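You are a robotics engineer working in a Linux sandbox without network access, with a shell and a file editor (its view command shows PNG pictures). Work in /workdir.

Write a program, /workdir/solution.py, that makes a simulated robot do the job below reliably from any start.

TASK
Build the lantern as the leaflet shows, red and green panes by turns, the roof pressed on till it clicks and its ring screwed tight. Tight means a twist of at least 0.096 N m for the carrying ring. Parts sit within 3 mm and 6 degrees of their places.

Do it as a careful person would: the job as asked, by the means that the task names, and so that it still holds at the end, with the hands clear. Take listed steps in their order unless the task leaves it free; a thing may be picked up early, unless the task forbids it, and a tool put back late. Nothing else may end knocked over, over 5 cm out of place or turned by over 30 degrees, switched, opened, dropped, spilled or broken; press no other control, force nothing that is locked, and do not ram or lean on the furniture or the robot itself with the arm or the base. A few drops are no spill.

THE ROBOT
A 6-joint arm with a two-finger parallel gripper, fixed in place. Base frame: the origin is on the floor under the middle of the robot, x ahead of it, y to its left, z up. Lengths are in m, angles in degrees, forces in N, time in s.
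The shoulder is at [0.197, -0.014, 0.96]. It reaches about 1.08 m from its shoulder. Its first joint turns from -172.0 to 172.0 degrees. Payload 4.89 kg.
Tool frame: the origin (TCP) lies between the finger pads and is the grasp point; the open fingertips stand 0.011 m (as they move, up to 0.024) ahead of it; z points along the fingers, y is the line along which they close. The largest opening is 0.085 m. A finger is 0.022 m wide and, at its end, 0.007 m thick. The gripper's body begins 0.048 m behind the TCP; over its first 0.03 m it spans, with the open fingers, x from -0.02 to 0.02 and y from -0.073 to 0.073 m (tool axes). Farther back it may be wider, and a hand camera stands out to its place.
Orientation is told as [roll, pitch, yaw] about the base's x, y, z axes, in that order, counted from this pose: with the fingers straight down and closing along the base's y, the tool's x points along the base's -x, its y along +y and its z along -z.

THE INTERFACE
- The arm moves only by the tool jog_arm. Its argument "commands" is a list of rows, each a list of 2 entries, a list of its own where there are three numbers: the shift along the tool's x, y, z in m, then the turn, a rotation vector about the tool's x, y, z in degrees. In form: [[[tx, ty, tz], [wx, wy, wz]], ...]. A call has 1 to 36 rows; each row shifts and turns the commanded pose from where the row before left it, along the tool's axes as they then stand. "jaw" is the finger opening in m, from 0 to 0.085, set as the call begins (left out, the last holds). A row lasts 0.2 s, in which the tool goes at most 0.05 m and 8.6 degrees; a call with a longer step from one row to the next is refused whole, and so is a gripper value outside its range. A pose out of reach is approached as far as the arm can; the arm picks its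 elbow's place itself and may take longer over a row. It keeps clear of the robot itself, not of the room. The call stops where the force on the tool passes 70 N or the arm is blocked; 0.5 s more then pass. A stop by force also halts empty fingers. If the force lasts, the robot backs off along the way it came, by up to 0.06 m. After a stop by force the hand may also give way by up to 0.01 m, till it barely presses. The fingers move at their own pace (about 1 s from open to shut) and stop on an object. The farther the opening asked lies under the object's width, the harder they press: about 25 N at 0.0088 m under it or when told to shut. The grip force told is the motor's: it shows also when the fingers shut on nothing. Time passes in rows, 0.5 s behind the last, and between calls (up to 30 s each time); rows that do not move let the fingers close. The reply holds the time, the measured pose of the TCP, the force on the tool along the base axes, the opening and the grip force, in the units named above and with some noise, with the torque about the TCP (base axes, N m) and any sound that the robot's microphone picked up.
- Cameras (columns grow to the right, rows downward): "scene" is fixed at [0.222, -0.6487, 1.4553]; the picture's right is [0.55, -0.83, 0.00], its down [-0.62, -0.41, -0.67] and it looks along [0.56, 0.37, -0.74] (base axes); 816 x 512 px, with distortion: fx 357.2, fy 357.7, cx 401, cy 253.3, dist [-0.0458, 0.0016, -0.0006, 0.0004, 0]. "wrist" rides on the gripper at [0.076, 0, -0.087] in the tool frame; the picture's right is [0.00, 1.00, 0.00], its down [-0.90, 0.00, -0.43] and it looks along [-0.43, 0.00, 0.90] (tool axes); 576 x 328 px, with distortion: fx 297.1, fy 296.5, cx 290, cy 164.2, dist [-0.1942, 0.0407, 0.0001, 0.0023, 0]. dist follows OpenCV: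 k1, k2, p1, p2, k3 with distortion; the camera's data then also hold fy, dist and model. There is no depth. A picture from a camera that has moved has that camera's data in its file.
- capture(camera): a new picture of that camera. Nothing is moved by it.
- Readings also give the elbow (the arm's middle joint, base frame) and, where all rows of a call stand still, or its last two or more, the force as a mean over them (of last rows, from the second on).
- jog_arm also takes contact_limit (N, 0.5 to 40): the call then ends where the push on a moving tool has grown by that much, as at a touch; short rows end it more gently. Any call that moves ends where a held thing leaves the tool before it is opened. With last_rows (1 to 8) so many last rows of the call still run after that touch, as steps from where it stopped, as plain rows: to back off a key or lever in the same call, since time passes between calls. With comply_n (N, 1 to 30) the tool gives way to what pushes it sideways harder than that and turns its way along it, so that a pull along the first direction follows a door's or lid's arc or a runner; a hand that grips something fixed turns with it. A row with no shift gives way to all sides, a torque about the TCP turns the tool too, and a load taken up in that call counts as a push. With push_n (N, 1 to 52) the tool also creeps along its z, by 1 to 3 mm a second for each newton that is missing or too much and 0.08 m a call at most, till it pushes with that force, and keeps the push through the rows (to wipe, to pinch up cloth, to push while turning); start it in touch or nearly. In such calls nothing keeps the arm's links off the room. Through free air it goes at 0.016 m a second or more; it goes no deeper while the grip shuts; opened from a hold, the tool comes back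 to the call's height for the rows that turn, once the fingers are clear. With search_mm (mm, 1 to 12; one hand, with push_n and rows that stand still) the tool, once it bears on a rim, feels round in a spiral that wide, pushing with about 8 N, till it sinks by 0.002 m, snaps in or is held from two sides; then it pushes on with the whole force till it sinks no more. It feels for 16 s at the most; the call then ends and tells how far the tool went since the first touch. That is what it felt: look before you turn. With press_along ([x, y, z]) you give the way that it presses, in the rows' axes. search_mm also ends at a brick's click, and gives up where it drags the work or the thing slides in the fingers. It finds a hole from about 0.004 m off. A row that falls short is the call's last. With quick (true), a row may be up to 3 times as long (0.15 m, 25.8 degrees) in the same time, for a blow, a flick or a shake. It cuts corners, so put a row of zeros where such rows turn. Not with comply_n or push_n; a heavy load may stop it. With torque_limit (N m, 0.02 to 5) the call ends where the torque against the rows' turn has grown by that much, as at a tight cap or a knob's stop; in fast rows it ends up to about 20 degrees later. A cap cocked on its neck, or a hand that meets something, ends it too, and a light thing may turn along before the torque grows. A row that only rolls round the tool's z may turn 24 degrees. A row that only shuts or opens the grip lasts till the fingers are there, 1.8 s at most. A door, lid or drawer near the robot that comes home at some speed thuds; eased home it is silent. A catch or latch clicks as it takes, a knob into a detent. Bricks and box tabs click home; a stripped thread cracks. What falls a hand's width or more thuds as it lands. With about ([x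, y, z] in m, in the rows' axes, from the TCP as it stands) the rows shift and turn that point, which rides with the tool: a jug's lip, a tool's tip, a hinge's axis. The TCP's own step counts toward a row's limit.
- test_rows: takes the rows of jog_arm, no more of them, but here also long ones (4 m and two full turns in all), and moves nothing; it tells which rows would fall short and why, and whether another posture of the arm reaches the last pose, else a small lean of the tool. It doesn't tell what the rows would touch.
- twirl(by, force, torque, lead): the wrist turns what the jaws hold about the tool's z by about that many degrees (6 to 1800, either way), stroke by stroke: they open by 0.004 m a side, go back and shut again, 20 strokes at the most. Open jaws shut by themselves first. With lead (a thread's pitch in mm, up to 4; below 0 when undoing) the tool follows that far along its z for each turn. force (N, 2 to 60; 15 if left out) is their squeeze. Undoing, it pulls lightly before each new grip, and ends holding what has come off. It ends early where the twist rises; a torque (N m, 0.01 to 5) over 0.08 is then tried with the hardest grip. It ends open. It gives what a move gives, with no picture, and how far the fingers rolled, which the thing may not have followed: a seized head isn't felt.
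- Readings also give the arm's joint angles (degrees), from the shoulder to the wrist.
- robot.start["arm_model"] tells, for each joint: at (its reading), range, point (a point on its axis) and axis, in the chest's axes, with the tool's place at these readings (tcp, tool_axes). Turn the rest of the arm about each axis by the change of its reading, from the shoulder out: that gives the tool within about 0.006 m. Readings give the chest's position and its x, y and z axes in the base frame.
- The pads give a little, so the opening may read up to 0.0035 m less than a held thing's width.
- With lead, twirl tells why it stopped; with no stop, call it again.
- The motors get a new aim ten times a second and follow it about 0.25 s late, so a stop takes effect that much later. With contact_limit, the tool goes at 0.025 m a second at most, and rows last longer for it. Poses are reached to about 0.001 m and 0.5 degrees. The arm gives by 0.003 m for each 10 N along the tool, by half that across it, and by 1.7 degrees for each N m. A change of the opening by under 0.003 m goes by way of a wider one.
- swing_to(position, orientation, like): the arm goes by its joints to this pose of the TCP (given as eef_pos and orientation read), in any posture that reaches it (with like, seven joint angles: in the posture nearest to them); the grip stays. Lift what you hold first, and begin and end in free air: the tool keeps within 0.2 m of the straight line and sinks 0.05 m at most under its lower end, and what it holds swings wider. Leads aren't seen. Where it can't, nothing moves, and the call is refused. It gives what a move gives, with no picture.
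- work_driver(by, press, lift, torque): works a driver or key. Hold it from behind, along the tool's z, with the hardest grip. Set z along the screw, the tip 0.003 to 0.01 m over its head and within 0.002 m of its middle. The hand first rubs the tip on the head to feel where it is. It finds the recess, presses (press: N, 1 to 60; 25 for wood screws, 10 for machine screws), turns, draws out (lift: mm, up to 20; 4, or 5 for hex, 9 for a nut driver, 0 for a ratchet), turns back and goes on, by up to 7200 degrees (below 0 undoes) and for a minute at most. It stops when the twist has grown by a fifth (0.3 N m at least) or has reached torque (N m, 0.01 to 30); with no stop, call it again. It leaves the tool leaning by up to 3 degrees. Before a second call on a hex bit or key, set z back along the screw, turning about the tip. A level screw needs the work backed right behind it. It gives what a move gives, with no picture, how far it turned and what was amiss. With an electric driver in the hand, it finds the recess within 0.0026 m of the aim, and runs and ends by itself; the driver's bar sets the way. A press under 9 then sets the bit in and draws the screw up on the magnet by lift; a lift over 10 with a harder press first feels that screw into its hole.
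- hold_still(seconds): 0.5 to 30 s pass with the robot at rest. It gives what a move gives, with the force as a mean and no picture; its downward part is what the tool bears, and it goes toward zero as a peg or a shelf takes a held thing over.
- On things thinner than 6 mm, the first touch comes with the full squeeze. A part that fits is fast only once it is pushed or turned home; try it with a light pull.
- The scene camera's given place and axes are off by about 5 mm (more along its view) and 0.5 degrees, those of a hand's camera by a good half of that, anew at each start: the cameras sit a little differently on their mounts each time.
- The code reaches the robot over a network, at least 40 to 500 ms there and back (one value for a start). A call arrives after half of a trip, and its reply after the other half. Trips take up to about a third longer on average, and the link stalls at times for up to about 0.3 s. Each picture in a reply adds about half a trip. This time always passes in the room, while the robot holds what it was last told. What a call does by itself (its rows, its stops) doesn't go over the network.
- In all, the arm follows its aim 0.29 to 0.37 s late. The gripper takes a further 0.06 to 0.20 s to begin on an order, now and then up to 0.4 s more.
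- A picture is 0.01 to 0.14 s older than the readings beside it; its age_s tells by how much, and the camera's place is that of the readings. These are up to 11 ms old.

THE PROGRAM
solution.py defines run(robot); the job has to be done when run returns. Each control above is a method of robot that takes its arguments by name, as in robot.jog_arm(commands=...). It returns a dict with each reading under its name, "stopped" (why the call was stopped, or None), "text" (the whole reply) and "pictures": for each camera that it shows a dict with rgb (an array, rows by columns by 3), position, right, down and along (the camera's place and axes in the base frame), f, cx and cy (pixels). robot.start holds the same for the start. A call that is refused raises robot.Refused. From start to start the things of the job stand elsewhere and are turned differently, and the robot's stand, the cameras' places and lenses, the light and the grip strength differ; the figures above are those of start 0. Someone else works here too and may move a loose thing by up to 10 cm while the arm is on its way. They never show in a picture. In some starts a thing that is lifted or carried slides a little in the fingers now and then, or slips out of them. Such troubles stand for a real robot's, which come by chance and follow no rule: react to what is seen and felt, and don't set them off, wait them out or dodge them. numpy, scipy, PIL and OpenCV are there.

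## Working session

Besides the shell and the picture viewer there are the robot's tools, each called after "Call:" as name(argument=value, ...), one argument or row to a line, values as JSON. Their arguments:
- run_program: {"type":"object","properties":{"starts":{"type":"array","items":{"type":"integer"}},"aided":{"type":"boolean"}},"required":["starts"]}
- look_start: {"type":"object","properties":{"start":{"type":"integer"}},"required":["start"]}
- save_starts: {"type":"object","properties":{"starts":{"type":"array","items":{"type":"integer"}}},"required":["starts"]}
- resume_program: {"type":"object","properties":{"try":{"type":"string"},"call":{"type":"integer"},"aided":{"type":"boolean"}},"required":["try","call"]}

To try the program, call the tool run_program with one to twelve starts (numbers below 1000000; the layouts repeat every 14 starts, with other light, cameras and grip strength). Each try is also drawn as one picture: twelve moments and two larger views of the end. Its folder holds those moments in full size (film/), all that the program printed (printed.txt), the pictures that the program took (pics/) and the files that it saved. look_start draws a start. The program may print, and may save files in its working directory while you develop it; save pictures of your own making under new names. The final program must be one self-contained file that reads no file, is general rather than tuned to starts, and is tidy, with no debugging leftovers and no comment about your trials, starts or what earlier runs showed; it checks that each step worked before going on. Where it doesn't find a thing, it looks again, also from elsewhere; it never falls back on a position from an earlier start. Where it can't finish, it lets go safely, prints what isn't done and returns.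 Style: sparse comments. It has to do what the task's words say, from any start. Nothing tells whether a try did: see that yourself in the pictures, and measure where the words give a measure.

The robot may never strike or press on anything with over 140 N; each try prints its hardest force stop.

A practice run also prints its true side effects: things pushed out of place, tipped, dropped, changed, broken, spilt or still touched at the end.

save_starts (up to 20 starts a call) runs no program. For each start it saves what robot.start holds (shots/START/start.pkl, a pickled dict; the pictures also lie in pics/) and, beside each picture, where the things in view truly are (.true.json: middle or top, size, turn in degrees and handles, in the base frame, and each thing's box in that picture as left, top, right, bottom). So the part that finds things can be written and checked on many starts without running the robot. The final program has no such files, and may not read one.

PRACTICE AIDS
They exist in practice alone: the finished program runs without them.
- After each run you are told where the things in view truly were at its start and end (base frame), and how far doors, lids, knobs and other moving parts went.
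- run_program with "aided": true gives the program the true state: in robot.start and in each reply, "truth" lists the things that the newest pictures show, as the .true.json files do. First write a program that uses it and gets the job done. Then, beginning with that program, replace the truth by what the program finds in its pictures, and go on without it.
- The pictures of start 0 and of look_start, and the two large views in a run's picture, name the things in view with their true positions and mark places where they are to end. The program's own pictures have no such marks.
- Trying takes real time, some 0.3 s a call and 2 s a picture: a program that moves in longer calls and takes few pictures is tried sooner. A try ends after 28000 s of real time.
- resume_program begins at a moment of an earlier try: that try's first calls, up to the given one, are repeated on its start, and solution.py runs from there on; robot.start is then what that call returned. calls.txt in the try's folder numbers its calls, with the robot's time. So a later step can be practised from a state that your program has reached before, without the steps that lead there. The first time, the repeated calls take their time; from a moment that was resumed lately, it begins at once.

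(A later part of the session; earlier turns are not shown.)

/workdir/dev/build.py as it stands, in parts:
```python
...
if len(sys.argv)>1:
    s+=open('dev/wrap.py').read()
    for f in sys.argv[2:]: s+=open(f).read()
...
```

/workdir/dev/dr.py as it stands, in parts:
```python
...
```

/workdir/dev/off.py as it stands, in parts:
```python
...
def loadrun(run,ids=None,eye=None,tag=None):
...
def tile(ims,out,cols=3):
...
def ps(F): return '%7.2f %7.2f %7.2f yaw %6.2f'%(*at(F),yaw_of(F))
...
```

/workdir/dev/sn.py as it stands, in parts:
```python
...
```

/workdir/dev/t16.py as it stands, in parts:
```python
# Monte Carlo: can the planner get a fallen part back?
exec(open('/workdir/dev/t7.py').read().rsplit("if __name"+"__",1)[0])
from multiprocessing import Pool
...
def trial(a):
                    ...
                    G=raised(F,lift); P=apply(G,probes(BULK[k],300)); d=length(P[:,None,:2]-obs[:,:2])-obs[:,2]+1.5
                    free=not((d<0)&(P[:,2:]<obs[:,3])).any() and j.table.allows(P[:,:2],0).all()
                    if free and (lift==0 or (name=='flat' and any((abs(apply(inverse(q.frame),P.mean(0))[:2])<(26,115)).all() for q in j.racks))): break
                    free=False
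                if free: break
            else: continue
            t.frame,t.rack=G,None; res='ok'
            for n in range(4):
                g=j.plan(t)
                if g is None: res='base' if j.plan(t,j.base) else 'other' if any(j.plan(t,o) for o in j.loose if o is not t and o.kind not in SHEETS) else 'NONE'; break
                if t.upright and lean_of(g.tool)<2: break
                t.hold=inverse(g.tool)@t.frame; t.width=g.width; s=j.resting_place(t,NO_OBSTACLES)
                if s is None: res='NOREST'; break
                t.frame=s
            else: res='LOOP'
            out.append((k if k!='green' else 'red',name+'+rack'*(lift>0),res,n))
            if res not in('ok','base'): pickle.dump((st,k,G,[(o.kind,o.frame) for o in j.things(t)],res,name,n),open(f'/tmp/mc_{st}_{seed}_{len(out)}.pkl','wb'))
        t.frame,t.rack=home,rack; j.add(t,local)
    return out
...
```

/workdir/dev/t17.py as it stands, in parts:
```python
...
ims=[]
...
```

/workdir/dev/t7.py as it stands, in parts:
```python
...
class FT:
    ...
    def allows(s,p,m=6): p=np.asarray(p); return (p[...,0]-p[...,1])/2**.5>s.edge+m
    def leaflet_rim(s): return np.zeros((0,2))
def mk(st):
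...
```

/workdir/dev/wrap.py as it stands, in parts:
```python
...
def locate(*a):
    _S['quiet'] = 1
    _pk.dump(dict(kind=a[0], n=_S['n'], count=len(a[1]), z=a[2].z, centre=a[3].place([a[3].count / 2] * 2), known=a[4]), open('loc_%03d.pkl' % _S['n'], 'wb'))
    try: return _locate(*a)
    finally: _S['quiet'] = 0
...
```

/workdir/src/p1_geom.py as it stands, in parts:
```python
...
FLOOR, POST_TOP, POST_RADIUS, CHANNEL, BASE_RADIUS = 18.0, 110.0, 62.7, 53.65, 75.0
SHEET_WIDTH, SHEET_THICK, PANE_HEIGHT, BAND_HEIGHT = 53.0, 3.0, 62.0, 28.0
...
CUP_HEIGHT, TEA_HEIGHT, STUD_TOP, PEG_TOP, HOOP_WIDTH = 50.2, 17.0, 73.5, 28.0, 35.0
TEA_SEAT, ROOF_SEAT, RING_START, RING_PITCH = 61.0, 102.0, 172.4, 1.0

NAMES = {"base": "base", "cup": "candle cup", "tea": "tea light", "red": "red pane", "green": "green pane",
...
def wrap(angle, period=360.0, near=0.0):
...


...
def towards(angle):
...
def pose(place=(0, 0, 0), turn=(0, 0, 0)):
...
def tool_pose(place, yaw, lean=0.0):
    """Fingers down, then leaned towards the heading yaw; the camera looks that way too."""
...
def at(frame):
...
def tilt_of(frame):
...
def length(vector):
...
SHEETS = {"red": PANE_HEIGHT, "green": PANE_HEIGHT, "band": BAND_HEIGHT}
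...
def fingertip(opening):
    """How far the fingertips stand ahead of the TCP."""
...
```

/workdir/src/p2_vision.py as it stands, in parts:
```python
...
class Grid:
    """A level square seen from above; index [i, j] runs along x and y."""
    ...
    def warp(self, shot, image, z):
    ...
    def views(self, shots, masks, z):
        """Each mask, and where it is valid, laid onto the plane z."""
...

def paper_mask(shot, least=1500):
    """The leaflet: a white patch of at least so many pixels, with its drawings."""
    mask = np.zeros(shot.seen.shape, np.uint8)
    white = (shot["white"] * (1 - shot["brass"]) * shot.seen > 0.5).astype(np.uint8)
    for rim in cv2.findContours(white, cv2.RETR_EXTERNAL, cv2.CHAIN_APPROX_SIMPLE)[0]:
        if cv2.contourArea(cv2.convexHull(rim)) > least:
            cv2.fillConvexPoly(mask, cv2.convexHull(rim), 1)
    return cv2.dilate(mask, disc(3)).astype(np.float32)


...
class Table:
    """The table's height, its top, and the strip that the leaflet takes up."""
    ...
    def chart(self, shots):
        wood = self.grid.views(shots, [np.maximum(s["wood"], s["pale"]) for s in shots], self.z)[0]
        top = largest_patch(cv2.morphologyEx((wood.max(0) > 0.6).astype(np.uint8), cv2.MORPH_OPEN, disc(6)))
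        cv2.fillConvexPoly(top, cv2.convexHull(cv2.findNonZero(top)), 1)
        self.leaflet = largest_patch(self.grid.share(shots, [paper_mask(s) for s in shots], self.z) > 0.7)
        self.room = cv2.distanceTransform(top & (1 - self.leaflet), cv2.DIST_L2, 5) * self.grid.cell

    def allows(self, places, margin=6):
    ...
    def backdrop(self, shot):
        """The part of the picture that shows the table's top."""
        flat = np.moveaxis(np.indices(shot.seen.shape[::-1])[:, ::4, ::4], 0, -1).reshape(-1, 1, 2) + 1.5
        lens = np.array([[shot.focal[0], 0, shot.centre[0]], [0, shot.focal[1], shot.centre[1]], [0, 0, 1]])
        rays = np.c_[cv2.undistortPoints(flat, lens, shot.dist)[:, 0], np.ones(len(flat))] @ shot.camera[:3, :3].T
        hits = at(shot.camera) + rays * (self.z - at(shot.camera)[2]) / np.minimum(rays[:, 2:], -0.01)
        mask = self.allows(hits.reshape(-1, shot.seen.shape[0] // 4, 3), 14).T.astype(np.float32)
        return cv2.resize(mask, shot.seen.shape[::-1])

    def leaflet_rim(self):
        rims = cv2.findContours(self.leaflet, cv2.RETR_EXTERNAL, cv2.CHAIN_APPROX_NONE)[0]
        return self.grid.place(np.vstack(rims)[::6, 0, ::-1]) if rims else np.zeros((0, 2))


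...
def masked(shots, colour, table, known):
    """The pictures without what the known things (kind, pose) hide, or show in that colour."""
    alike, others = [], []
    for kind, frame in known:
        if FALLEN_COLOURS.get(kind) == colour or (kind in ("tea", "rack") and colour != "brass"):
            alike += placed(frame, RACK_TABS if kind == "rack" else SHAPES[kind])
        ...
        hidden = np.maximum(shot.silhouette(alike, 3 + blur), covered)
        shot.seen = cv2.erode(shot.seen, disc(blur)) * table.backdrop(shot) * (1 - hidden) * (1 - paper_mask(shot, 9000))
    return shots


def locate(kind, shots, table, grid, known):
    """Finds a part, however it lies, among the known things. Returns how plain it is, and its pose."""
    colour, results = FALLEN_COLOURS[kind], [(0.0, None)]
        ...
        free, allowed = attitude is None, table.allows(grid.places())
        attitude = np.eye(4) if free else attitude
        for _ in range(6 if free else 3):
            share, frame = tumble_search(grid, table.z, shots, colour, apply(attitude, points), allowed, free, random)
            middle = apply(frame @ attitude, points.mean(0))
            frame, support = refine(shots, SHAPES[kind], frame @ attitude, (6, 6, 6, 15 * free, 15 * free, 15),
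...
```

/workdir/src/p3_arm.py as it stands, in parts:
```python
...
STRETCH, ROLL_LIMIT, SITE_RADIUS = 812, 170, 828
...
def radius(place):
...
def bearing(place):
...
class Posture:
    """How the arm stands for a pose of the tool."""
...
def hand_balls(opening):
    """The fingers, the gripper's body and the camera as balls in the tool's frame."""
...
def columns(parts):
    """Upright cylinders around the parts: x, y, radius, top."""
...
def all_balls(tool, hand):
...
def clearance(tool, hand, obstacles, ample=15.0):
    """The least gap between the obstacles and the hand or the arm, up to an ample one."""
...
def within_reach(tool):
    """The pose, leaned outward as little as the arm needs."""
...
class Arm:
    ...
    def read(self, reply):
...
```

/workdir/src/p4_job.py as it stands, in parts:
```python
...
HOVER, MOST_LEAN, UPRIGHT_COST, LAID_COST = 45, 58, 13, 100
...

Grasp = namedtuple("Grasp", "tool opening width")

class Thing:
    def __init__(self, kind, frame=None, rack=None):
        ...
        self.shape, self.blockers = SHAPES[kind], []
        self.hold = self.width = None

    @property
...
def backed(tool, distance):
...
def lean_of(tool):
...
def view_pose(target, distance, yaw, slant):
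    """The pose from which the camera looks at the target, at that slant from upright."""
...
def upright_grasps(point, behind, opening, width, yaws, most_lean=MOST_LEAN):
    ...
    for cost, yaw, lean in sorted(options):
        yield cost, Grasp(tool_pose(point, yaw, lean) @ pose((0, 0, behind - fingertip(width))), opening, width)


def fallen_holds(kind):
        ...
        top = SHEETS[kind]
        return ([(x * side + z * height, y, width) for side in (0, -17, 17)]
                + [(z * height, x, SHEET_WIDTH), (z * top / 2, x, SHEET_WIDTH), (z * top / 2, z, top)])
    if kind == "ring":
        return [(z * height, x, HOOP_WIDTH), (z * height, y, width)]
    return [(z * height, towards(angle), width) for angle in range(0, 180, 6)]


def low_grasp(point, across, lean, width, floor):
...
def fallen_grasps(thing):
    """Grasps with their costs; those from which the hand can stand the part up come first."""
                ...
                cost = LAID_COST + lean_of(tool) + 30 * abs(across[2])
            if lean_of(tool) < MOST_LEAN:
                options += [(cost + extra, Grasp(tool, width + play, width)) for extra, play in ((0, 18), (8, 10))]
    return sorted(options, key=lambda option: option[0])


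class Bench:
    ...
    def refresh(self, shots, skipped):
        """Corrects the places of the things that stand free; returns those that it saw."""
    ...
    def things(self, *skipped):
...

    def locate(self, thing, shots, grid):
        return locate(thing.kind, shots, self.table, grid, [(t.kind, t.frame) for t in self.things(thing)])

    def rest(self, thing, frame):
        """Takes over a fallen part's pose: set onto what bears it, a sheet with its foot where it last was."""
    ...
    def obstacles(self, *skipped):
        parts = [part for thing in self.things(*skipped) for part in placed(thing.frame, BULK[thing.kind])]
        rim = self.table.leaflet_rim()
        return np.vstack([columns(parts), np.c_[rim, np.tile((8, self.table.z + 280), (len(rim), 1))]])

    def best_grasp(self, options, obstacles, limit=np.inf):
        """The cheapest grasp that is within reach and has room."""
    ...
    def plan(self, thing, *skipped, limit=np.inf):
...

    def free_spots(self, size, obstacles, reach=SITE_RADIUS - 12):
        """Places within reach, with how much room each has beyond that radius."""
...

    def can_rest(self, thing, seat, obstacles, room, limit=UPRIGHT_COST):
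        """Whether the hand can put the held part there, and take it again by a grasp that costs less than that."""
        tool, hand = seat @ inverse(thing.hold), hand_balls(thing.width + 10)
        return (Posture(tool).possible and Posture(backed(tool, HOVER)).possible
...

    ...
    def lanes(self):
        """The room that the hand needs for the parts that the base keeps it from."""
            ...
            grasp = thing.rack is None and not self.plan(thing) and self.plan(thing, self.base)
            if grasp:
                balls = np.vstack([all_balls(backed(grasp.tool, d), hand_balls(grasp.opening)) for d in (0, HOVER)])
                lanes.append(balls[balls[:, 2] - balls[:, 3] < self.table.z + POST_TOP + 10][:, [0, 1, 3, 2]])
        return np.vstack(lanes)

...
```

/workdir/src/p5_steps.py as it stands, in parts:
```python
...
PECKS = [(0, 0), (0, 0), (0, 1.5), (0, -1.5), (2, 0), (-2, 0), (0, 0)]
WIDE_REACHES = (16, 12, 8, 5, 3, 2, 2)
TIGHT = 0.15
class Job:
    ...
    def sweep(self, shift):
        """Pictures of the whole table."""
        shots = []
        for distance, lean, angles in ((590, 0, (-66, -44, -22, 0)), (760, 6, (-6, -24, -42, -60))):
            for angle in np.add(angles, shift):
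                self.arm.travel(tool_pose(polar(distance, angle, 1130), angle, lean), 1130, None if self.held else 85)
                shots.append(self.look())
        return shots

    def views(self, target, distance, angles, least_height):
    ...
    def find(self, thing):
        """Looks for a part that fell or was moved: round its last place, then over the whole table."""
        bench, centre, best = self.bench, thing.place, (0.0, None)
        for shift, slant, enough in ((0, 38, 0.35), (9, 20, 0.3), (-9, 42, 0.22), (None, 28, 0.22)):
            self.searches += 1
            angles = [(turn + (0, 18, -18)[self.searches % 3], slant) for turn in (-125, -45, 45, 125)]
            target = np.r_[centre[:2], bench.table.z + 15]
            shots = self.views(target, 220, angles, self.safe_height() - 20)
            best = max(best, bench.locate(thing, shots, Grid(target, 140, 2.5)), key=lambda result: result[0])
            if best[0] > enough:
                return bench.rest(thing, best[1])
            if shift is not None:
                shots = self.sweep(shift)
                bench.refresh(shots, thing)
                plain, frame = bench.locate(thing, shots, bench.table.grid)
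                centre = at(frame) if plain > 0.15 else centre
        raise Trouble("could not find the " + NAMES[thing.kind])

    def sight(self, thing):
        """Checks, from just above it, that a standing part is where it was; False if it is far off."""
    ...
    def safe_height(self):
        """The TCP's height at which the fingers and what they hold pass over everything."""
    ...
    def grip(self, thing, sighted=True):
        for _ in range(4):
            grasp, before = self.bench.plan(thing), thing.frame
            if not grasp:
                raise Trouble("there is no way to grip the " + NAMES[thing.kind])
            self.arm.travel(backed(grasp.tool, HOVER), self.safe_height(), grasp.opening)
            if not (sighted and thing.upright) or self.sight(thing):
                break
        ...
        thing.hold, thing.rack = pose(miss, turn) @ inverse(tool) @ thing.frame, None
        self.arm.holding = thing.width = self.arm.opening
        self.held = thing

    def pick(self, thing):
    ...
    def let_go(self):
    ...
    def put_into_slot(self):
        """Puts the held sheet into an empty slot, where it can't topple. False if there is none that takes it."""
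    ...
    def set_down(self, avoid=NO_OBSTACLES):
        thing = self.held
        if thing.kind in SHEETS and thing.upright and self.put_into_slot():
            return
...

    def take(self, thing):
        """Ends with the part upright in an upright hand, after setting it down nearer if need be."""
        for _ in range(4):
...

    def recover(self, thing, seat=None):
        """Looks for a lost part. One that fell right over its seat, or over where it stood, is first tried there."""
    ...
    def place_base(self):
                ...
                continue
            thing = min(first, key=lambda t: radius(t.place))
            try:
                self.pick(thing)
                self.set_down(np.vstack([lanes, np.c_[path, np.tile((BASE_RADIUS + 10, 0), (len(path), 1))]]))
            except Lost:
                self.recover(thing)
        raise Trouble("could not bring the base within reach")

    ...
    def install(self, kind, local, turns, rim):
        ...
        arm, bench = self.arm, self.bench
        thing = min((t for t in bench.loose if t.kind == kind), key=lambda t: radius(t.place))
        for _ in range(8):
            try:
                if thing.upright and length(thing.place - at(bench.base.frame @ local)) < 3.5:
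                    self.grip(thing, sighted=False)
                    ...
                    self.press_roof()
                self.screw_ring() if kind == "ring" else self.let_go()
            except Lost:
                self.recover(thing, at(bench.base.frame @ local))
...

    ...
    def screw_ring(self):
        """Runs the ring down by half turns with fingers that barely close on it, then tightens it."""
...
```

View /workdir/start0/pics/000_scene.png

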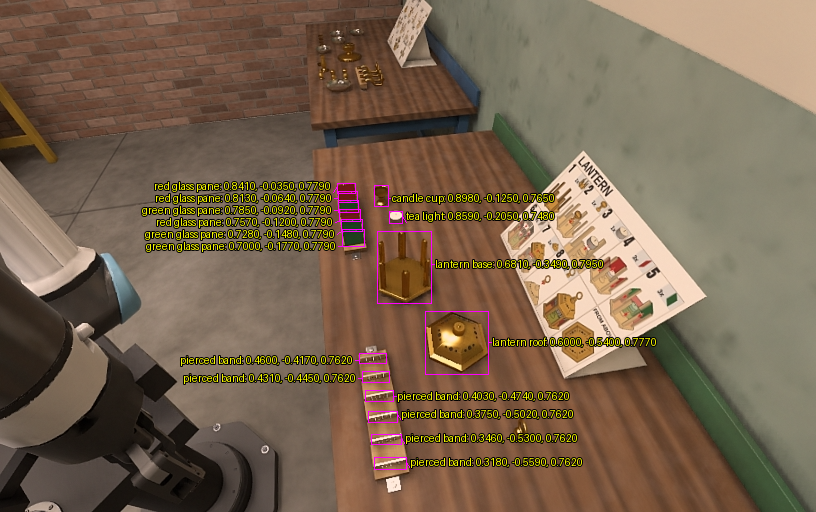

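```bash
cd /workdir; cp -r src dev/src_v2; python3 - <<'E'
def sub(f, a, b, n=1):
    s=open(f).read(); assert s.count(a)>=1, (f,a); assert n!=1 or s.count(a)==1,(f,a,s.count(a)); open(f,'w').write(s.replace(a,b))
p1,p2,p3,p4,p5=['src/'+x for x in ('p1_geom.py','p2_vision.py','p3_arm.py','p4_job.py','p5_steps.py')]
sub(p1,"TEA_SEAT, ROOF_SEAT, RING_START, RING_PITCH = 61.0, 102.0, 172.4, 1.0","TEA_SEAT, ROOF_SEAT, RING_START, RING_PITCH = 61.0, 102.0, 172.4, 1.0\nSTEM_WIDTH, LEAFLET_HEIGHT = 14.2, 280.0")
# vision: the leaflet hides what lies behind it
sub(p2,'''def paper_mask(shot, least=1500):
    """The leaflet: a white patch of at least so many pixels, with its drawings."""''','''def paper_mask(shot):
    """The leaflet: a large white patch, with its drawings."""''')
sub(p2,"> least:","> 1500:")
sub(p2,'''        hits = at(shot.camera) + rays * (self.z - at(shot.camera)[2]) / np.minimum(rays[:, 2:], -0.01)
        mask = self.allows(hits.reshape(-1, shot.seen.shape[0] // 4, 3), 14).T.astype(np.float32)
        return cv2.resize(mask, shot.seen.shape[::-1])
''','''        rays = (rays / np.maximum(-rays[:, 2:], 0.01)).reshape(-1, shot.seen.shape[0] // 4, 3)
        eye, depth = at(shot.camera), at(shot.camera)[2] - self.z
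        mask = self.allows(eye + rays * depth, 14)
        for height in np.arange(0, min(depth, LEAFLET_HEIGHT), 30):
            mask &= self.grid.read(self.leaflet, eye + rays * (depth - height)) < 0.5
        return cv2.resize(mask.T.astype(np.float32), shot.seen.shape[::-1])
''')
sub(p2," * (1 - hidden) * (1 - paper_mask(shot, 9000))"," * (1 - hidden)")
sub(p2,'''def locate(kind, shots, table, grid, known):
    """Finds a part, however it lies, among the known things. Returns how plain it is, and its pose."""''','''def locate(kind, shots, table, grid, known, searched=()):
    """Finds a part, however it lies, among the known things. Returns how plain it is, and its pose."""''')
sub(p2,'''        attitude = np.eye(4) if free else attitude
''','''        attitude = np.eye(4) if free else attitude
        for place in searched:
            allowed &= length(grid.places() - place[:2]) > 90
''')
# planner
sub(p4,'''Grasp = namedtuple("Grasp", "tool opening width")''','''# After a grasp that isn't the regular one, the part is set down and gripped anew.
Grasp = namedtuple("Grasp", "tool opening width regular")''')
sub(p4,"        self.hold = self.width = None\n","        self.hold = self.grasp = None\n")
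sub(p4,'''        yield cost, Grasp(tool_pose(point, yaw, lean) @ pose((0, 0, behind - fingertip(width))), opening, width)''',
'''        yield cost, Grasp(tool_pose(point, yaw, lean) @ pose((0, 0, behind - fingertip(width))), opening, width, True)''')
sub(p4,'''        return ([(x * side + z * height, y, width) for side in (0, -17, 17)]
                + [(z * height, x, SHEET_WIDTH), (z * top / 2, x, SHEET_WIDTH), (z * top / 2, z, top)])
    if kind == "ring":
        return [(z * height, x, HOOP_WIDTH), (z * height, y, width)]
    return [(z * height, towards(angle), width) for angle in range(0, 180, 6)]
''','''        return ([(x * side + z * level, y, width) for side in (0, -17, 17) for level in (height, top)]
                + [(z * level, x, SHEET_WIDTH) for level in (height, top, top / 2, 8)]
                + [(x * side + z * top / 2, z, top) for side in (0, -17, 17)])
    if kind == "ring":
        return [(z * height, y, width)] + [(z * height, towards(angle)[[0, 2, 1]], HOOP_WIDTH)
                                           for angle in (0, -20, 20, -40, 40)]
    places = [(height, width)] + [(20.5, STEM_WIDTH)] * (kind == "cup")
    return [(z * level, towards(angle), size) for level, size in places for angle in range(0, 180, 6)]
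''')
sub(p4,'''            if lean_of(tool) < MOST_LEAN:
                options += [(cost + extra, Grasp(tool, width + play, width)) for extra, play in ((0, 18), (8, 10))]
''','''            if lean_of(tool) < MOST_LEAN and (width != STEM_WIDTH or abs(stood[2, 2]) < 0.15):
                options += [(cost + extra, Grasp(tool, width + play, width, False))
                            for extra, play in ((0, 18), (8, 10))]
''')
sub(p4,'''    def locate(self, thing, shots, grid):
        return locate(thing.kind, shots, self.table, grid, [(t.kind, t.frame) for t in self.things(thing)])
''','''    def locate(self, thing, shots, grid, searched=()):
        return locate(thing.kind, shots, self.table, grid, [(t.kind, t.frame) for t in self.things(thing)], searched)
''')
sub(p4,'''        rim = self.table.leaflet_rim()
        return np.vstack([columns(parts), np.c_[rim, np.tile((8, self.table.z + 280), (len(rim), 1))]])
''','''        rim = self.table.leaflet_rim()
        return np.vstack([columns(parts), np.c_[rim, np.tile((8, self.table.z + LEAFLET_HEIGHT), (len(rim), 1))]])
''')
sub(p4,'''    def free_spots(self,''','''    def any_grasp(self, thing):
        return self.plan(thing) or thing.upright and self.best_grasp(fallen_grasps(thing), self.obstacles(thing))

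    def lane(self, grasp):
        """The room that the hand needs for a grasp, as obstacles."""
        balls = np.vstack([all_balls(backed(grasp.tool, d), hand_balls(grasp.opening)) for d in (0, HOVER)])
        return balls[balls[:, 2] - balls[:, 3] < self.table.z + POST_TOP + 10][:, [0, 1, 3, 2]]

    def free_spots(self,''')
sub(p4,'''            if grasp:
                balls = np.vstack([all_balls(backed(grasp.tool, d), hand_balls(grasp.opening)) for d in (0, HOVER)])
                lanes.append(balls[balls[:, 2] - balls[:, 3] < self.table.z + POST_TOP + 10][:, [0, 1, 3, 2]])
''','''            if grasp:
                lanes.append(self.lane(grasp))
''')
sub(p4,"hand_balls(thing.width + 10)","hand_balls(thing.grasp.width + 10)",0)
# steps
sub(p5,'''        bench, centre, best = self.bench, thing.place, (0.0, None)
        for shift, slant, enough in ((0, 38, 0.35), (9, 20, 0.3), (-9, 42, 0.22), (None, 28, 0.22)):
            self.searches += 1
            angles = [(turn + (0, 18, -18)[self.searches % 3], slant) for turn in (-125, -45, 45, 125)]
            target = np.r_[centre[:2], bench.table.z + 15]
            shots = self.views(target, 220, angles, self.safe_height() - 20)
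            best = max(best, bench.locate(thing, shots, Grid(target, 140, 2.5)), key=lambda result: result[0])
            if best[0] > enough:
                return bench.rest(thing, best[1])
            if shift is not None:
                shots = self.sweep(shift)
                bench.refresh(shots, thing)
                plain, frame = bench.locate(thing, shots, bench.table.grid)
                centre = at(frame) if plain > 0.15 else centre
''','''        bench, searched, best = self.bench, [], (0.0, None)
        for shift, slant, enough in SEARCHES:
            centre = thing.place
            if shift is not None:
                shots = self.sweep(shift)
                bench.refresh(shots, thing)
                plain, frame = bench.locate(thing, shots, bench.table.grid, searched)
                centre = at(frame) if plain > 0.15 else centre
            self.searches += 1
            angles = [(turn + (0, 18, -18)[self.searches % 3], slant) for turn in (-125, -45, 45, 125)]
            searched.append(np.r_[centre[:2], bench.table.z + 15])
            shots = self.views(searched[-1], 220, angles, self.safe_height() - 20)
            best = max(best, bench.locate(thing, shots, Grid(centre, 140, 2.5)), key=lambda result: result[0])
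            if best[0] > enough:
                return bench.rest(thing, best[1])
''')
sub(p5,"WIDE_REACHES =","""# The rounds of a search: the turn of a sweep over the table, if any, the slant of the close views, the score to reach.
SEARCHES = [(None, 38, 0.35), (None, 20, 0.3), (0, 32, 0.3), (9, 42, 0.26), (-9, 24, 0.26), (None, 28, 0.22)]
WIDE_REACHES =""")
sub(p5,'''        shots = []
        for turn, slant in angles:
            for share in (1, 0.7, 0.4, 0):
                goal = view_pose(target, distance, bearing(target) + turn * share, slant)
                goal = within_reach(backed(goal, max(least_height - at(goal)[2], 0)))
                if Posture(goal).stretch < STRETCH + 2 and abs(Posture(goal).roll) < ROLL_LIMIT:
''','''        shots, obstacles = [], self.bench.obstacles()
        for turn, slant in angles:
            for share in (1, 0.7, 0.4, 0):
                goal = view_pose(target, distance, bearing(target) + turn * share, slant)
                goal = within_reach(backed(goal, max(least_height - at(goal)[2], 0)))
                if (Posture(goal).stretch < STRETCH + 2 and abs(Posture(goal).roll) < ROLL_LIMIT
                        and clearance(goal, hand_balls(85), obstacles) > 3):
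''')
sub(p5,"            grasp, before = self.bench.plan(thing), thing.frame\n","            grasp, before = self.bench.any_grasp(thing), thing.frame\n")
sub(p5,"            if not (sighted and thing.upright) or self.sight(thing):","            if not (sighted and grasp.regular) or self.sight(thing):")
sub(p5,'''        self.arm.holding = thing.width = self.arm.opening
        self.held = thing
''','''        self.arm.holding, thing.grasp, self.held = self.arm.opening, grasp, thing
''')
sub(p5,"        if thing.kind in SHEETS and thing.upright and self.put_into_slot():","        if thing.kind in SHEETS and thing.grasp.regular and self.put_into_slot():")
sub(p5,'''        for _ in range(4):
            self.pick(thing)
            if thing.upright and lean_of(self.arm.tool) < 2:
''','''        self.clear_way(thing)
        for _ in range(5):
            self.pick(thing)
            if thing.grasp.regular and lean_of(self.arm.tool) < 2:
''')
sub(p5,'''    def take(self, thing):
''','''    def set_aside(self, thing, avoid):
        try:
            self.pick(thing)
            self.set_down(avoid)
        except Lost:
            self.recover(thing)

    def clear_way(self, thing):
        """Sets aside any loose part that keeps the hand from this one."""
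        bench = self.bench
        for other in sorted(bench.loose, key=lambda t: length(t.place - thing.place)) * 2:
            if bench.any_grasp(thing):
                return
            grasp = other.kind not in SHEETS and other is not thing and bench.plan(thing, other)
            if grasp and bench.any_grasp(other):
                self.set_aside(other, bench.lane(grasp))

    def take(self, thing):
''')
sub(p5,'''            thing = min(first, key=lambda t: radius(t.place))
            try:
                self.pick(thing)
                self.set_down(np.vstack([lanes, np.c_[path, np.tile((BASE_RADIUS + 10, 0), (len(path), 1))]]))
            except Lost:
                self.recover(thing)
''','''            track = np.c_[path, np.tile((BASE_RADIUS + 10, 0), (len(path), 1))]
            self.set_aside(min(first, key=lambda t: radius(t.place)), np.vstack([lanes, track]))
''')
sub(p5,'''        thing = min((t for t in bench.loose if t.kind == kind), key=lambda t: radius(t.place))
        for _ in range(8):
            try:
''','''        things = sorted((t for t in bench.loose if t.kind == kind), key=lambda t: radius(t.place))
        for _ in range(8):
            thing = next(filter(bench.any_grasp, things), things[0])
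            try:
''')
sub(p5,'''                self.screw_ring() if kind == "ring" else self.let_go()
''','''                if kind == "ring":
                    self.screw_ring()
                else:
                    self.let_go()
''')
for f in ('dev/t7.py','dev/t16.py'):
    s=open(f).read().replace('t.width=g.width','t.grasp=g'); open(f,'w').write(s)
sub('dev/t16.py',"g=j.plan(t)\n                if g is None","g=j.any_grasp(t)\n                if not g")
sub('dev/t16.py',"if t.upright and lean_of(g.tool)<2","if g.regular and lean_of(g.tool)<2")
E
python3 dev/build.py; time python3 dev/t16.py 4; python3 dev/t17.py
```

```text
1662 lines
('band', 'flat') {'ok1': 12, 'ok2': 14}
('band', 'flat+rack') {'ok2': 14, 'ok1': 25}
('band', 'up') {'ok0': 39, 'ok1': 20}
('cup', 'side') {'ok1': 33, 'ok2': 22, 'NONE': 1}
('red', 'flat') {'ok2': 21, 'ok1': 3, 'base': 2}
('red', 'flat+rack') {'ok1': 23, 'ok2': 50, 'NONE': 4}
('red', 'up') {'ok0': 19, 'ok1': 8}
('ring', 'side') {'ok1': 10, 'ok2': 4}
('ring', 'side2') {'ok1': 19, 'ok2': 2}
('ring', 'up') {'ok0': 18, 'ok1': 2, 'NONE': 1}
('roof', 'up') {'ok0': 16}
('tea', 'up') {'ok0': 19, 'ok1': 5}
real	2m3.814s
user	4m2.498s
sys	0m0.370s
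```

View /workdir/v/a.png

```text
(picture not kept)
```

```bash
cd /workdir; cat > dev/ed.py <<'E'
def sub(f, a, b, n=1):
    s=open(f).read(); assert s.count(a)>=1, (f,a); assert n!=1 or s.count(a)==1,(f,a,s.count(a)); open(f,'w').write(s.replace(a,b))
p1,p2,p3,p4,p5=['/workdir/src/'+x for x in ('p1_geom.py','p2_vision.py','p3_arm.py','p4_job.py','p5_steps.py')]
E
python3 - <<'E'
exec(open('dev/ed.py').read())
sub(p2,'''    def leaflet_rim(self):
        rims = cv2.findContours(self.leaflet, cv2.RETR_EXTERNAL, cv2.CHAIN_APPROX_NONE)[0]
        return self.grid.place(np.vstack(rims)[::6, 0, ::-1]) if rims else np.zeros((0, 2))
''','''    def leaflet_fence(self):
        """Upright cylinders along the leaflet's rim: x, y, radius, top."""
        rims = cv2.findContours(self.leaflet, cv2.RETR_EXTERNAL, cv2.CHAIN_APPROX_NONE)[0]
        rim = self.grid.place(np.vstack(rims)[::6, 0, ::-1]) if rims else np.zeros((0, 2))
        return np.c_[rim, np.tile((8, self.z + LEAFLET_HEIGHT), (len(rim), 1))]
''')
sub(p4,'''        rim = self.table.leaflet_rim()
        return np.vstack([columns(parts), np.c_[rim, np.tile((8, self.table.z + LEAFLET_HEIGHT), (len(rim), 1))]])
''','''        return np.vstack([columns(parts), self.table.leaflet_fence()])
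''')
sub(p5,"shots, obstacles = [], self.bench.obstacles()","shots, leaflet = [], self.bench.table.leaflet_fence()")
sub(p5,"clearance(goal, hand_balls(85), obstacles) > 3","clearance(goal, hand_balls(85), leaflet) > 3")
sub('dev/t7.py',"def leaflet_rim(s): return np.zeros((0,2))","def leaflet_fence(s): return np.zeros((0,4))")
sub('dev/wrap.py',"known=a[4])","known=a[4], searched=a[5] if len(a) > 5 else ())")
E
python3 dev/build.py; cat > /tmp/a.py <<'E'
exec(open('/workdir/dev/t14.py').read().rsplit("if __name"+"__",1)[0])
for f in sorted(glob.glob('runs/024_start37/loc_*')):
    n=int(f[-7:-4]); b,t,sh=bench('024_start37',n); g=b.any_grasp(t)
    print(n,t.kind,ps(t.frame),tilt_of(t.frame), g and (round(lean_of(g.tool)),g.width,g.opening), [(o.kind,bool(b.plan(t,o))) for o in b.loose if o.kind in('roof','tea','ring')])
E
python3 /tmp/a.py; python3 dev/t7.py; time python3 dev/t12.py | cut -c1-110
```

```text
1663 lines
19 cup  892.66 -384.97  755.23 yaw -117.91 79.42730555344133 (35, 43.6, 61.6) [('roof', True), ('ring', True), ('tea', True)]
25 cup  788.67 -385.85  755.20 yaw -100.97 78.81752608608569 (5, 14.2, 32.2) [('roof', True), ('ring', True), ('tea', True)]
0  | 0.1
1  | cup:l12,384 tea:l21,412 red:l6,slot 0.9
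2  tea:l0,130 drag 177 l12 | cup:l3,366 red:l6,slot 0.4
3  park 91 l33 cup:l48,496 drag 140 l0 | tea:l6,175 red:l6,slot red:l15,slot 3.4
4  drag 33 l0 | 0.3
5  drag 64 l0 | tea:l3,210 red:l6,slot red:l18,slot 0.4
6  | cup:l12,301 tea:l3,360 0.3
7  | tea:l21,322 red:l6,slot 0.5
8  | 0.1
9  | cup:l6,127 red:l6,slot red:l18,slot 0.3
10  drag 30 l0 | 0.4
11  | tea:l15,408 0.3
12  | red:l6,slot red:l18,slot 0.2
13  | tea:l9,285 0.3
017s12:31/4 red => 0.73 tilt 90 90 [0.1 0.2 0.8] 3s
017s2:32/4 cup => 0.74 tilt 0 0 [0.5 0.2 0.5] 1s
017s2:47/4 red => 0.37 tilt 9 6 [-0.4 -1.4  0. ] 5s
017s2:55/8 red => 0.58 tilt 0 6 [ 0.1 -0.3  1.6] 22s
017s2:59/4 red => 0.45 tilt 6 6 [ 0.4 -0.5 -0.3] 3s
017s2:80/4 band => 0.46 tilt 0 0 [-0.4 -0.2  7.9] 3s
017s2:88/8 band => 0.77 tilt 0 0 [-1.3  1.1  4.1] 12s
017s2:92/4 band => 0.52 tilt 0 0 [ 0.1 -0.3  0.6] 3s
017s9:31/4 red => 0.76 tilt 90 90 [ 0.4 -0.2  0.8] 5s
024s37:19/4 cup => 0.47 tilt 79 80 [-0.7  0.1  0.1] 2s
024s37:25/4 cup => 0.49 tilt 79 80 [-0.2  0.   0. ] 2s
024s39:57/4 band => 0.78 tilt 0 0 [ 0.  -0.2  1.5] 3s
024s39:65/8 band => 0.75 tilt 0 0 [-0.2 -0.3  2.3] 20s
024s39:69/4 band => 0.08 tilt 63 0 [ 149.3 -441.4   97.2] 2s
024s39:77/8 band => 0.46 tilt 89 0 [437.7 125.2  14.7] 17s
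024s39:81/4 band => 0.47 tilt 90 0 [450.9 114.7  -8.1] 4s
016s18:18/4 band => 0.79 tilt 0 0 [-0.2  0.1  0.9] 3s
016s18:23/4 band => 0.82 tilt 0 0 [-0.5 -0.3  1. ] 3s
016s18:28/4 green => 0.46 tilt 0 0 [-0.2 -0.1  0.5] 4s
016s18:33/4 red => 0.72 tilt 90 90 [-0.5 -0.2  1.1] 3s
016s18:38/4 ring => 0.82 tilt 0 unseen [ 500. -614.  765.] 1s
016s18:43/4 cup => 0.69 tilt 0 0 [-0.7 -0.8  0.8] 1s
016s18:48/4 tea => 0.77 tilt 0 0 [-0.1 -0.   1.1] 0s
016s18:53/4 band => 0.56 tilt 0 0 [-0.3  0.2  1.2] 5s
016s18:58/4 red => 0.71 tilt 90 90 [-1.  -0.5  1.1] 3s
016s18:63/4 green => 0.64 tilt 0 180 [-0.  -1.4  0.8] 3s
016s18:68/4 roof => 0.68 tilt 0 0 [-0.5 -0.6  0.5] 1s
016s22:18/4 band => 0.69 tilt 0 0 [-0.2  0.1  0.9] 3s
016s22:23/4 band => 0.74 tilt 0 0 [-0.  -0.2  0.7] 3s
016s22:28/4 green => 0.63 tilt 89 90 [-0.3 -0.3  0.8] 4s
016s22:33/4 red => 0.83 tilt 90 90 [-0.2  0.1  0.8] 3s
016s22:38/4 ring => 0.41 tilt 89 unseen [ 570. -510.  751.] 3s
016s22:43/4 cup => 0.64 tilt 0 0 [-0.1 -0.2  0.8] 1s
016s22:48/4 tea => 0.77 tilt 0 0 [-1.   0.1  0.7] 0s
016s22:53/4 band => 0.73 tilt 90 90 [-1.3  0.5  1.6] 5s
016s22:58/4 red => 0.53 tilt 0 0 [-0.7  0.1  0.1] 5s
016s22:63/4 green => 0.58 tilt 86 94 [-1.1  0.1  0.7] 5s
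016s22:68/4 roof => 0.63 tilt 0 0 [-0.7  0.3  0.1] 1s
016s27:18/4 band => 0.68 tilt 0 0 [-0.1  0.1  0.5] 3s
016s27:23/4 band => 0.81 tilt 0 0 [0.1 0.8 0.7] 3s
016s27:28/4 green => 0.45 tilt 46 45 [ 1.1  0.5 -0. ] 5s
016s27:33/4 red => 0.66 tilt 0 0 [-1.4  0.8  0.1] 2s
016s27:38/4 ring => 0.83 tilt 0 unseen [ 479. -573.  765.] 1s
016s27:43/4 cup => 0.68 tilt 0 0 [0.3 0.5 0.6] 1s
016s27:48/4 tea => 0.83 tilt 0 0 [-0.   1.1  0.7] 0s
016s27:53/4 band => 0.72 tilt 0 0 [0.5 0.5 0.7] 3s
016s27:58/4 red => 0.34 tilt 48 45 [-0.7 -0.6  1.5] 6s
016s27:63/4 green => 0.54 tilt 44 45 [0.5 0.1 0.8] 4s
016s27:68/4 roof => 0.64 tilt 0 0 [0.1 0.4 0.1] 1s
016s28:18/4 band => 0.76 tilt 90 90 [-0.8  0.1  0.4] 5s
016s28:23/4 band => 0.83 tilt 0 0 [-0.1 -0.1  0.7] 4s
016s28:28/4 green => 0.45 tilt 0 0 [-0.1 -0.1 -0.1] 5s
016s28:33/4 red => 0.85 tilt 90 90 [-0.7 -0.   0.6] 4s
016s28:38/4 ring => 0.81 tilt 0 unseen [ 529. -662.  765.] 1s
016s28:43/4 cup => 0.43 tilt 79 80 [-0.2 -0.1  0.2] 4s
016s28:48/4 tea => 0.77 tilt 0 0 [-0.7 -0.3  0.7] 0s
016s28:53/4 band => 0.72 tilt 90 90 [-1.1 -0.   1.4] 5s
016s28:58/4 red => 0.68 tilt 90 90 [-0.9 -0.6  0.5] 4s
016s28:63/4 green => 0.61 tilt 88 91 [ 0.2 -0.7 -0.4] 3s
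016s28:68/4 roof => 0.71 tilt 0 0 [-0.2 -0.1  0.3] 1s
real	2m3.371s
user	3m55.165s
sys	0m7.150s
```

```bash
cd /workdir; python3 dev/t12.py 024_start39:81 024_start39:77; cp v/a.png v/b.png; python3 dev/sn.py a.png 2 1 024_start39:77,78,79,80; python3 - <<'E'
import cv2,numpy as np
a=cv2.imread('/workdir/v/a.png'); b=cv2.imread('/workdir/v/b.png')[:,:440]; b=cv2.resize(b,None,fx=2,fy=2)
b=cv2.copyMakeBorder(b,0,0,0,a.shape[1]-b.shape[1],0); cv2.imwrite('/workdir/v/a.png',np.vstack([a,b]))
E
```

```text
024s39:77/8 band => 0.46 tilt 89 0 [437.7 125.2  14.7] 16s
024s39:81/4 band => 0.47 tilt 90 0 [450.9 114.7  -8.1] 4s
```

View /workdir/v/a.png

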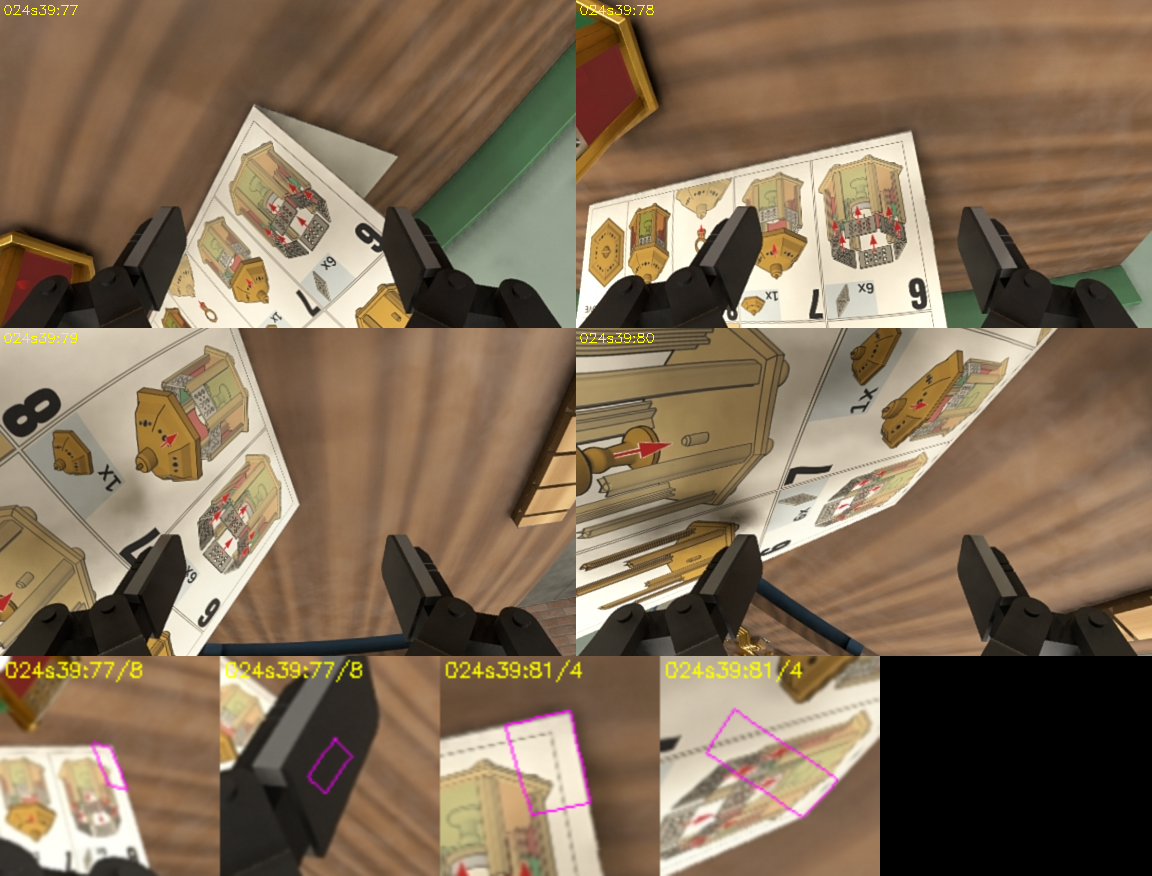

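```bash
cd /workdir; cat > /tmp/a.py <<'E'
exec(open('/workdir/dev/off.py').read())
ims=[]
for run in ('024_start39','024_start37','024_start33','024_start30','024_start41','024_start35'):
    sh=loadrun(run,range(8)); tb=Table.__new__(Table); tb.grid=Grid(np.mean([at(s.tool) for s in sh],0),620,3); tb.z=740; tb.chart(sh)
    g=tb.grid; W=np.array([g.warp(s,np.dstack([s.rgb*s.seen[...,None],s.seen]),740) for s in sh]); im=(W[...,:3].sum(0)/(W[...,3:].sum(0)+1e-3))[...,::-1].astype(np.uint8).copy()
    sharev=g.share(sh,[paper_mask(s) for s in sh],740)
    for m,c in ((tb.leaflet,(255,0,255)),((tb.room>6).astype(np.uint8),(0,255,0)),((sharev>.4).astype(np.uint8),(255,200,0))):
        cv2.drawContours(im,cv2.findContours(m,cv2.RETR_LIST,cv2.CHAIN_APPROX_NONE)[0],-1,c,1)
    ims.append(im[::-1,::-1])
tile(ims,'v/a.png',3)
E
python3 /tmp/a.py
```

```text
(no output)
```

View /workdir/v/a.png

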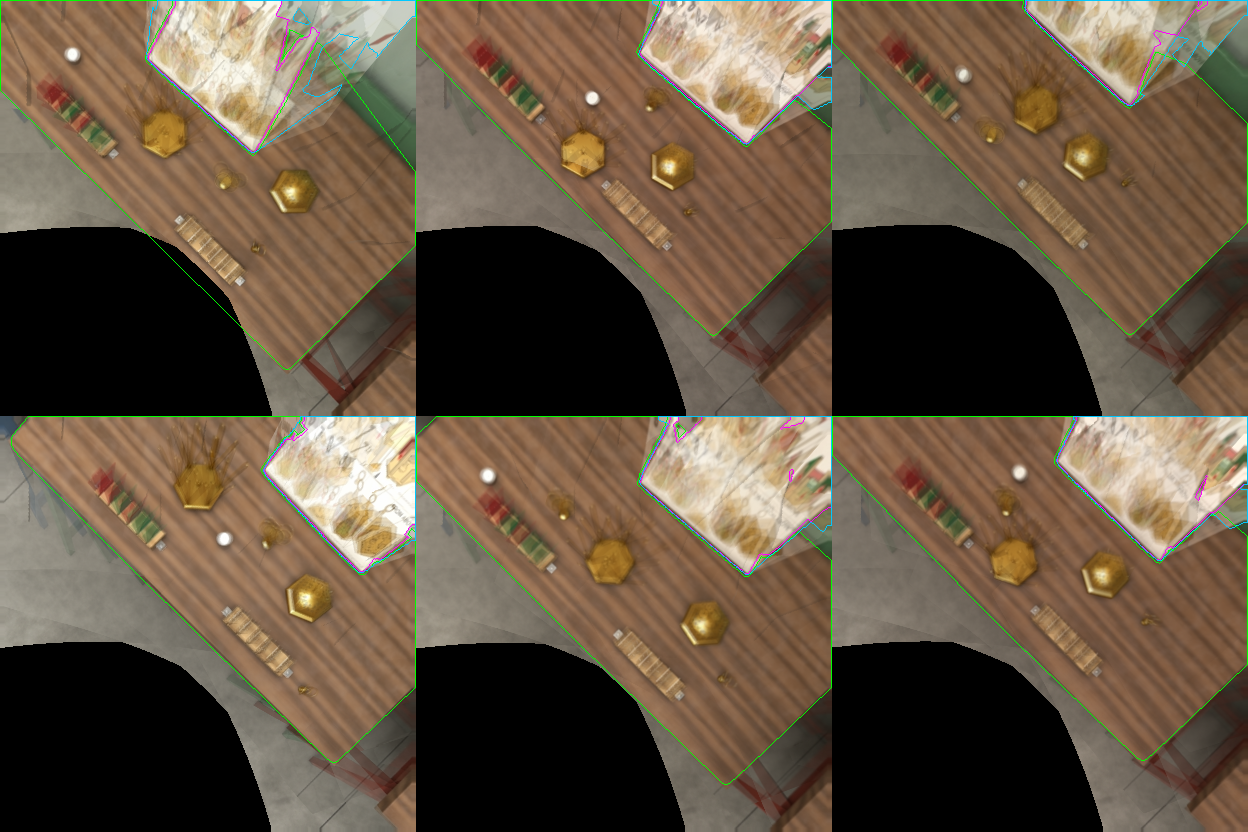

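```bash
cd /workdir; python3 - <<'E'
exec(open('dev/ed.py').read())
sub(p2,"[paper_mask(s) for s in shots], self.z) > 0.7)","[paper_mask(s) for s in shots], self.z) > 0.4)")
sub(p2,"np.tile((8, self.z + LEAFLET_HEIGHT)","np.tile((6, self.z + LEAFLET_HEIGHT)")
E
python3 dev/t12.py 024_start39
cat > /tmp/a.py <<'E'
exec(open('/workdir/dev/off.py').read())
ims=[]
for r in sorted(glob.glob('runs/01[57]_*')+glob.glob('runs/024_*')):
    run=r[5:]
    if len(glob.glob(r+'/snap_00[0-7]*'))<8: continue
    sh=loadrun(run,range(8)); tb=Table.__new__(Table); tb.grid=Grid(np.mean([at(s.tool) for s in sh],0),620,3); tb.z=740; tb.chart(sh)
    g=tb.grid; W=np.array([g.warp(s,np.dstack([s.rgb*s.seen[...,None],s.seen]),740) for s in sh]); im=(W[...,:3].sum(0)/(W[...,3:].sum(0)+1e-3))[...,::-1].astype(np.uint8).copy()
    for m,c in ((tb.leaflet,(255,0,255)),((tb.room>6).astype(np.uint8),(0,255,0))):
        cv2.drawContours(im,cv2.findContours(m,cv2.RETR_LIST,cv2.CHAIN_APPROX_NONE)[0],-1,c,2)
    ims.append(cv2.resize(im[::-1,::-1],None,fx=.45,fy=.45,interpolation=cv2.INTER_AREA))
tile(ims,'v/a.png',7)
E
python3 /tmp/a.py
```

```text
024s39:57/4 band => 0.78 tilt 0 0 [ 0.  -0.2  1.5] 3s
024s39:65/8 band => 0.74 tilt 0 0 [-0.3 -0.3  2.4] 13s
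024s39:69/4 band => 0.10 tilt 69 0 [ 145.4 -438.6  101. ] 2s
024s39:77/8 band => 0.47 tilt 33 0 [446.  125.8  10.2] 17s
024s39:81/4 band => 0.55 tilt 90 0 [451.  114.4  -8.7] 4s
```

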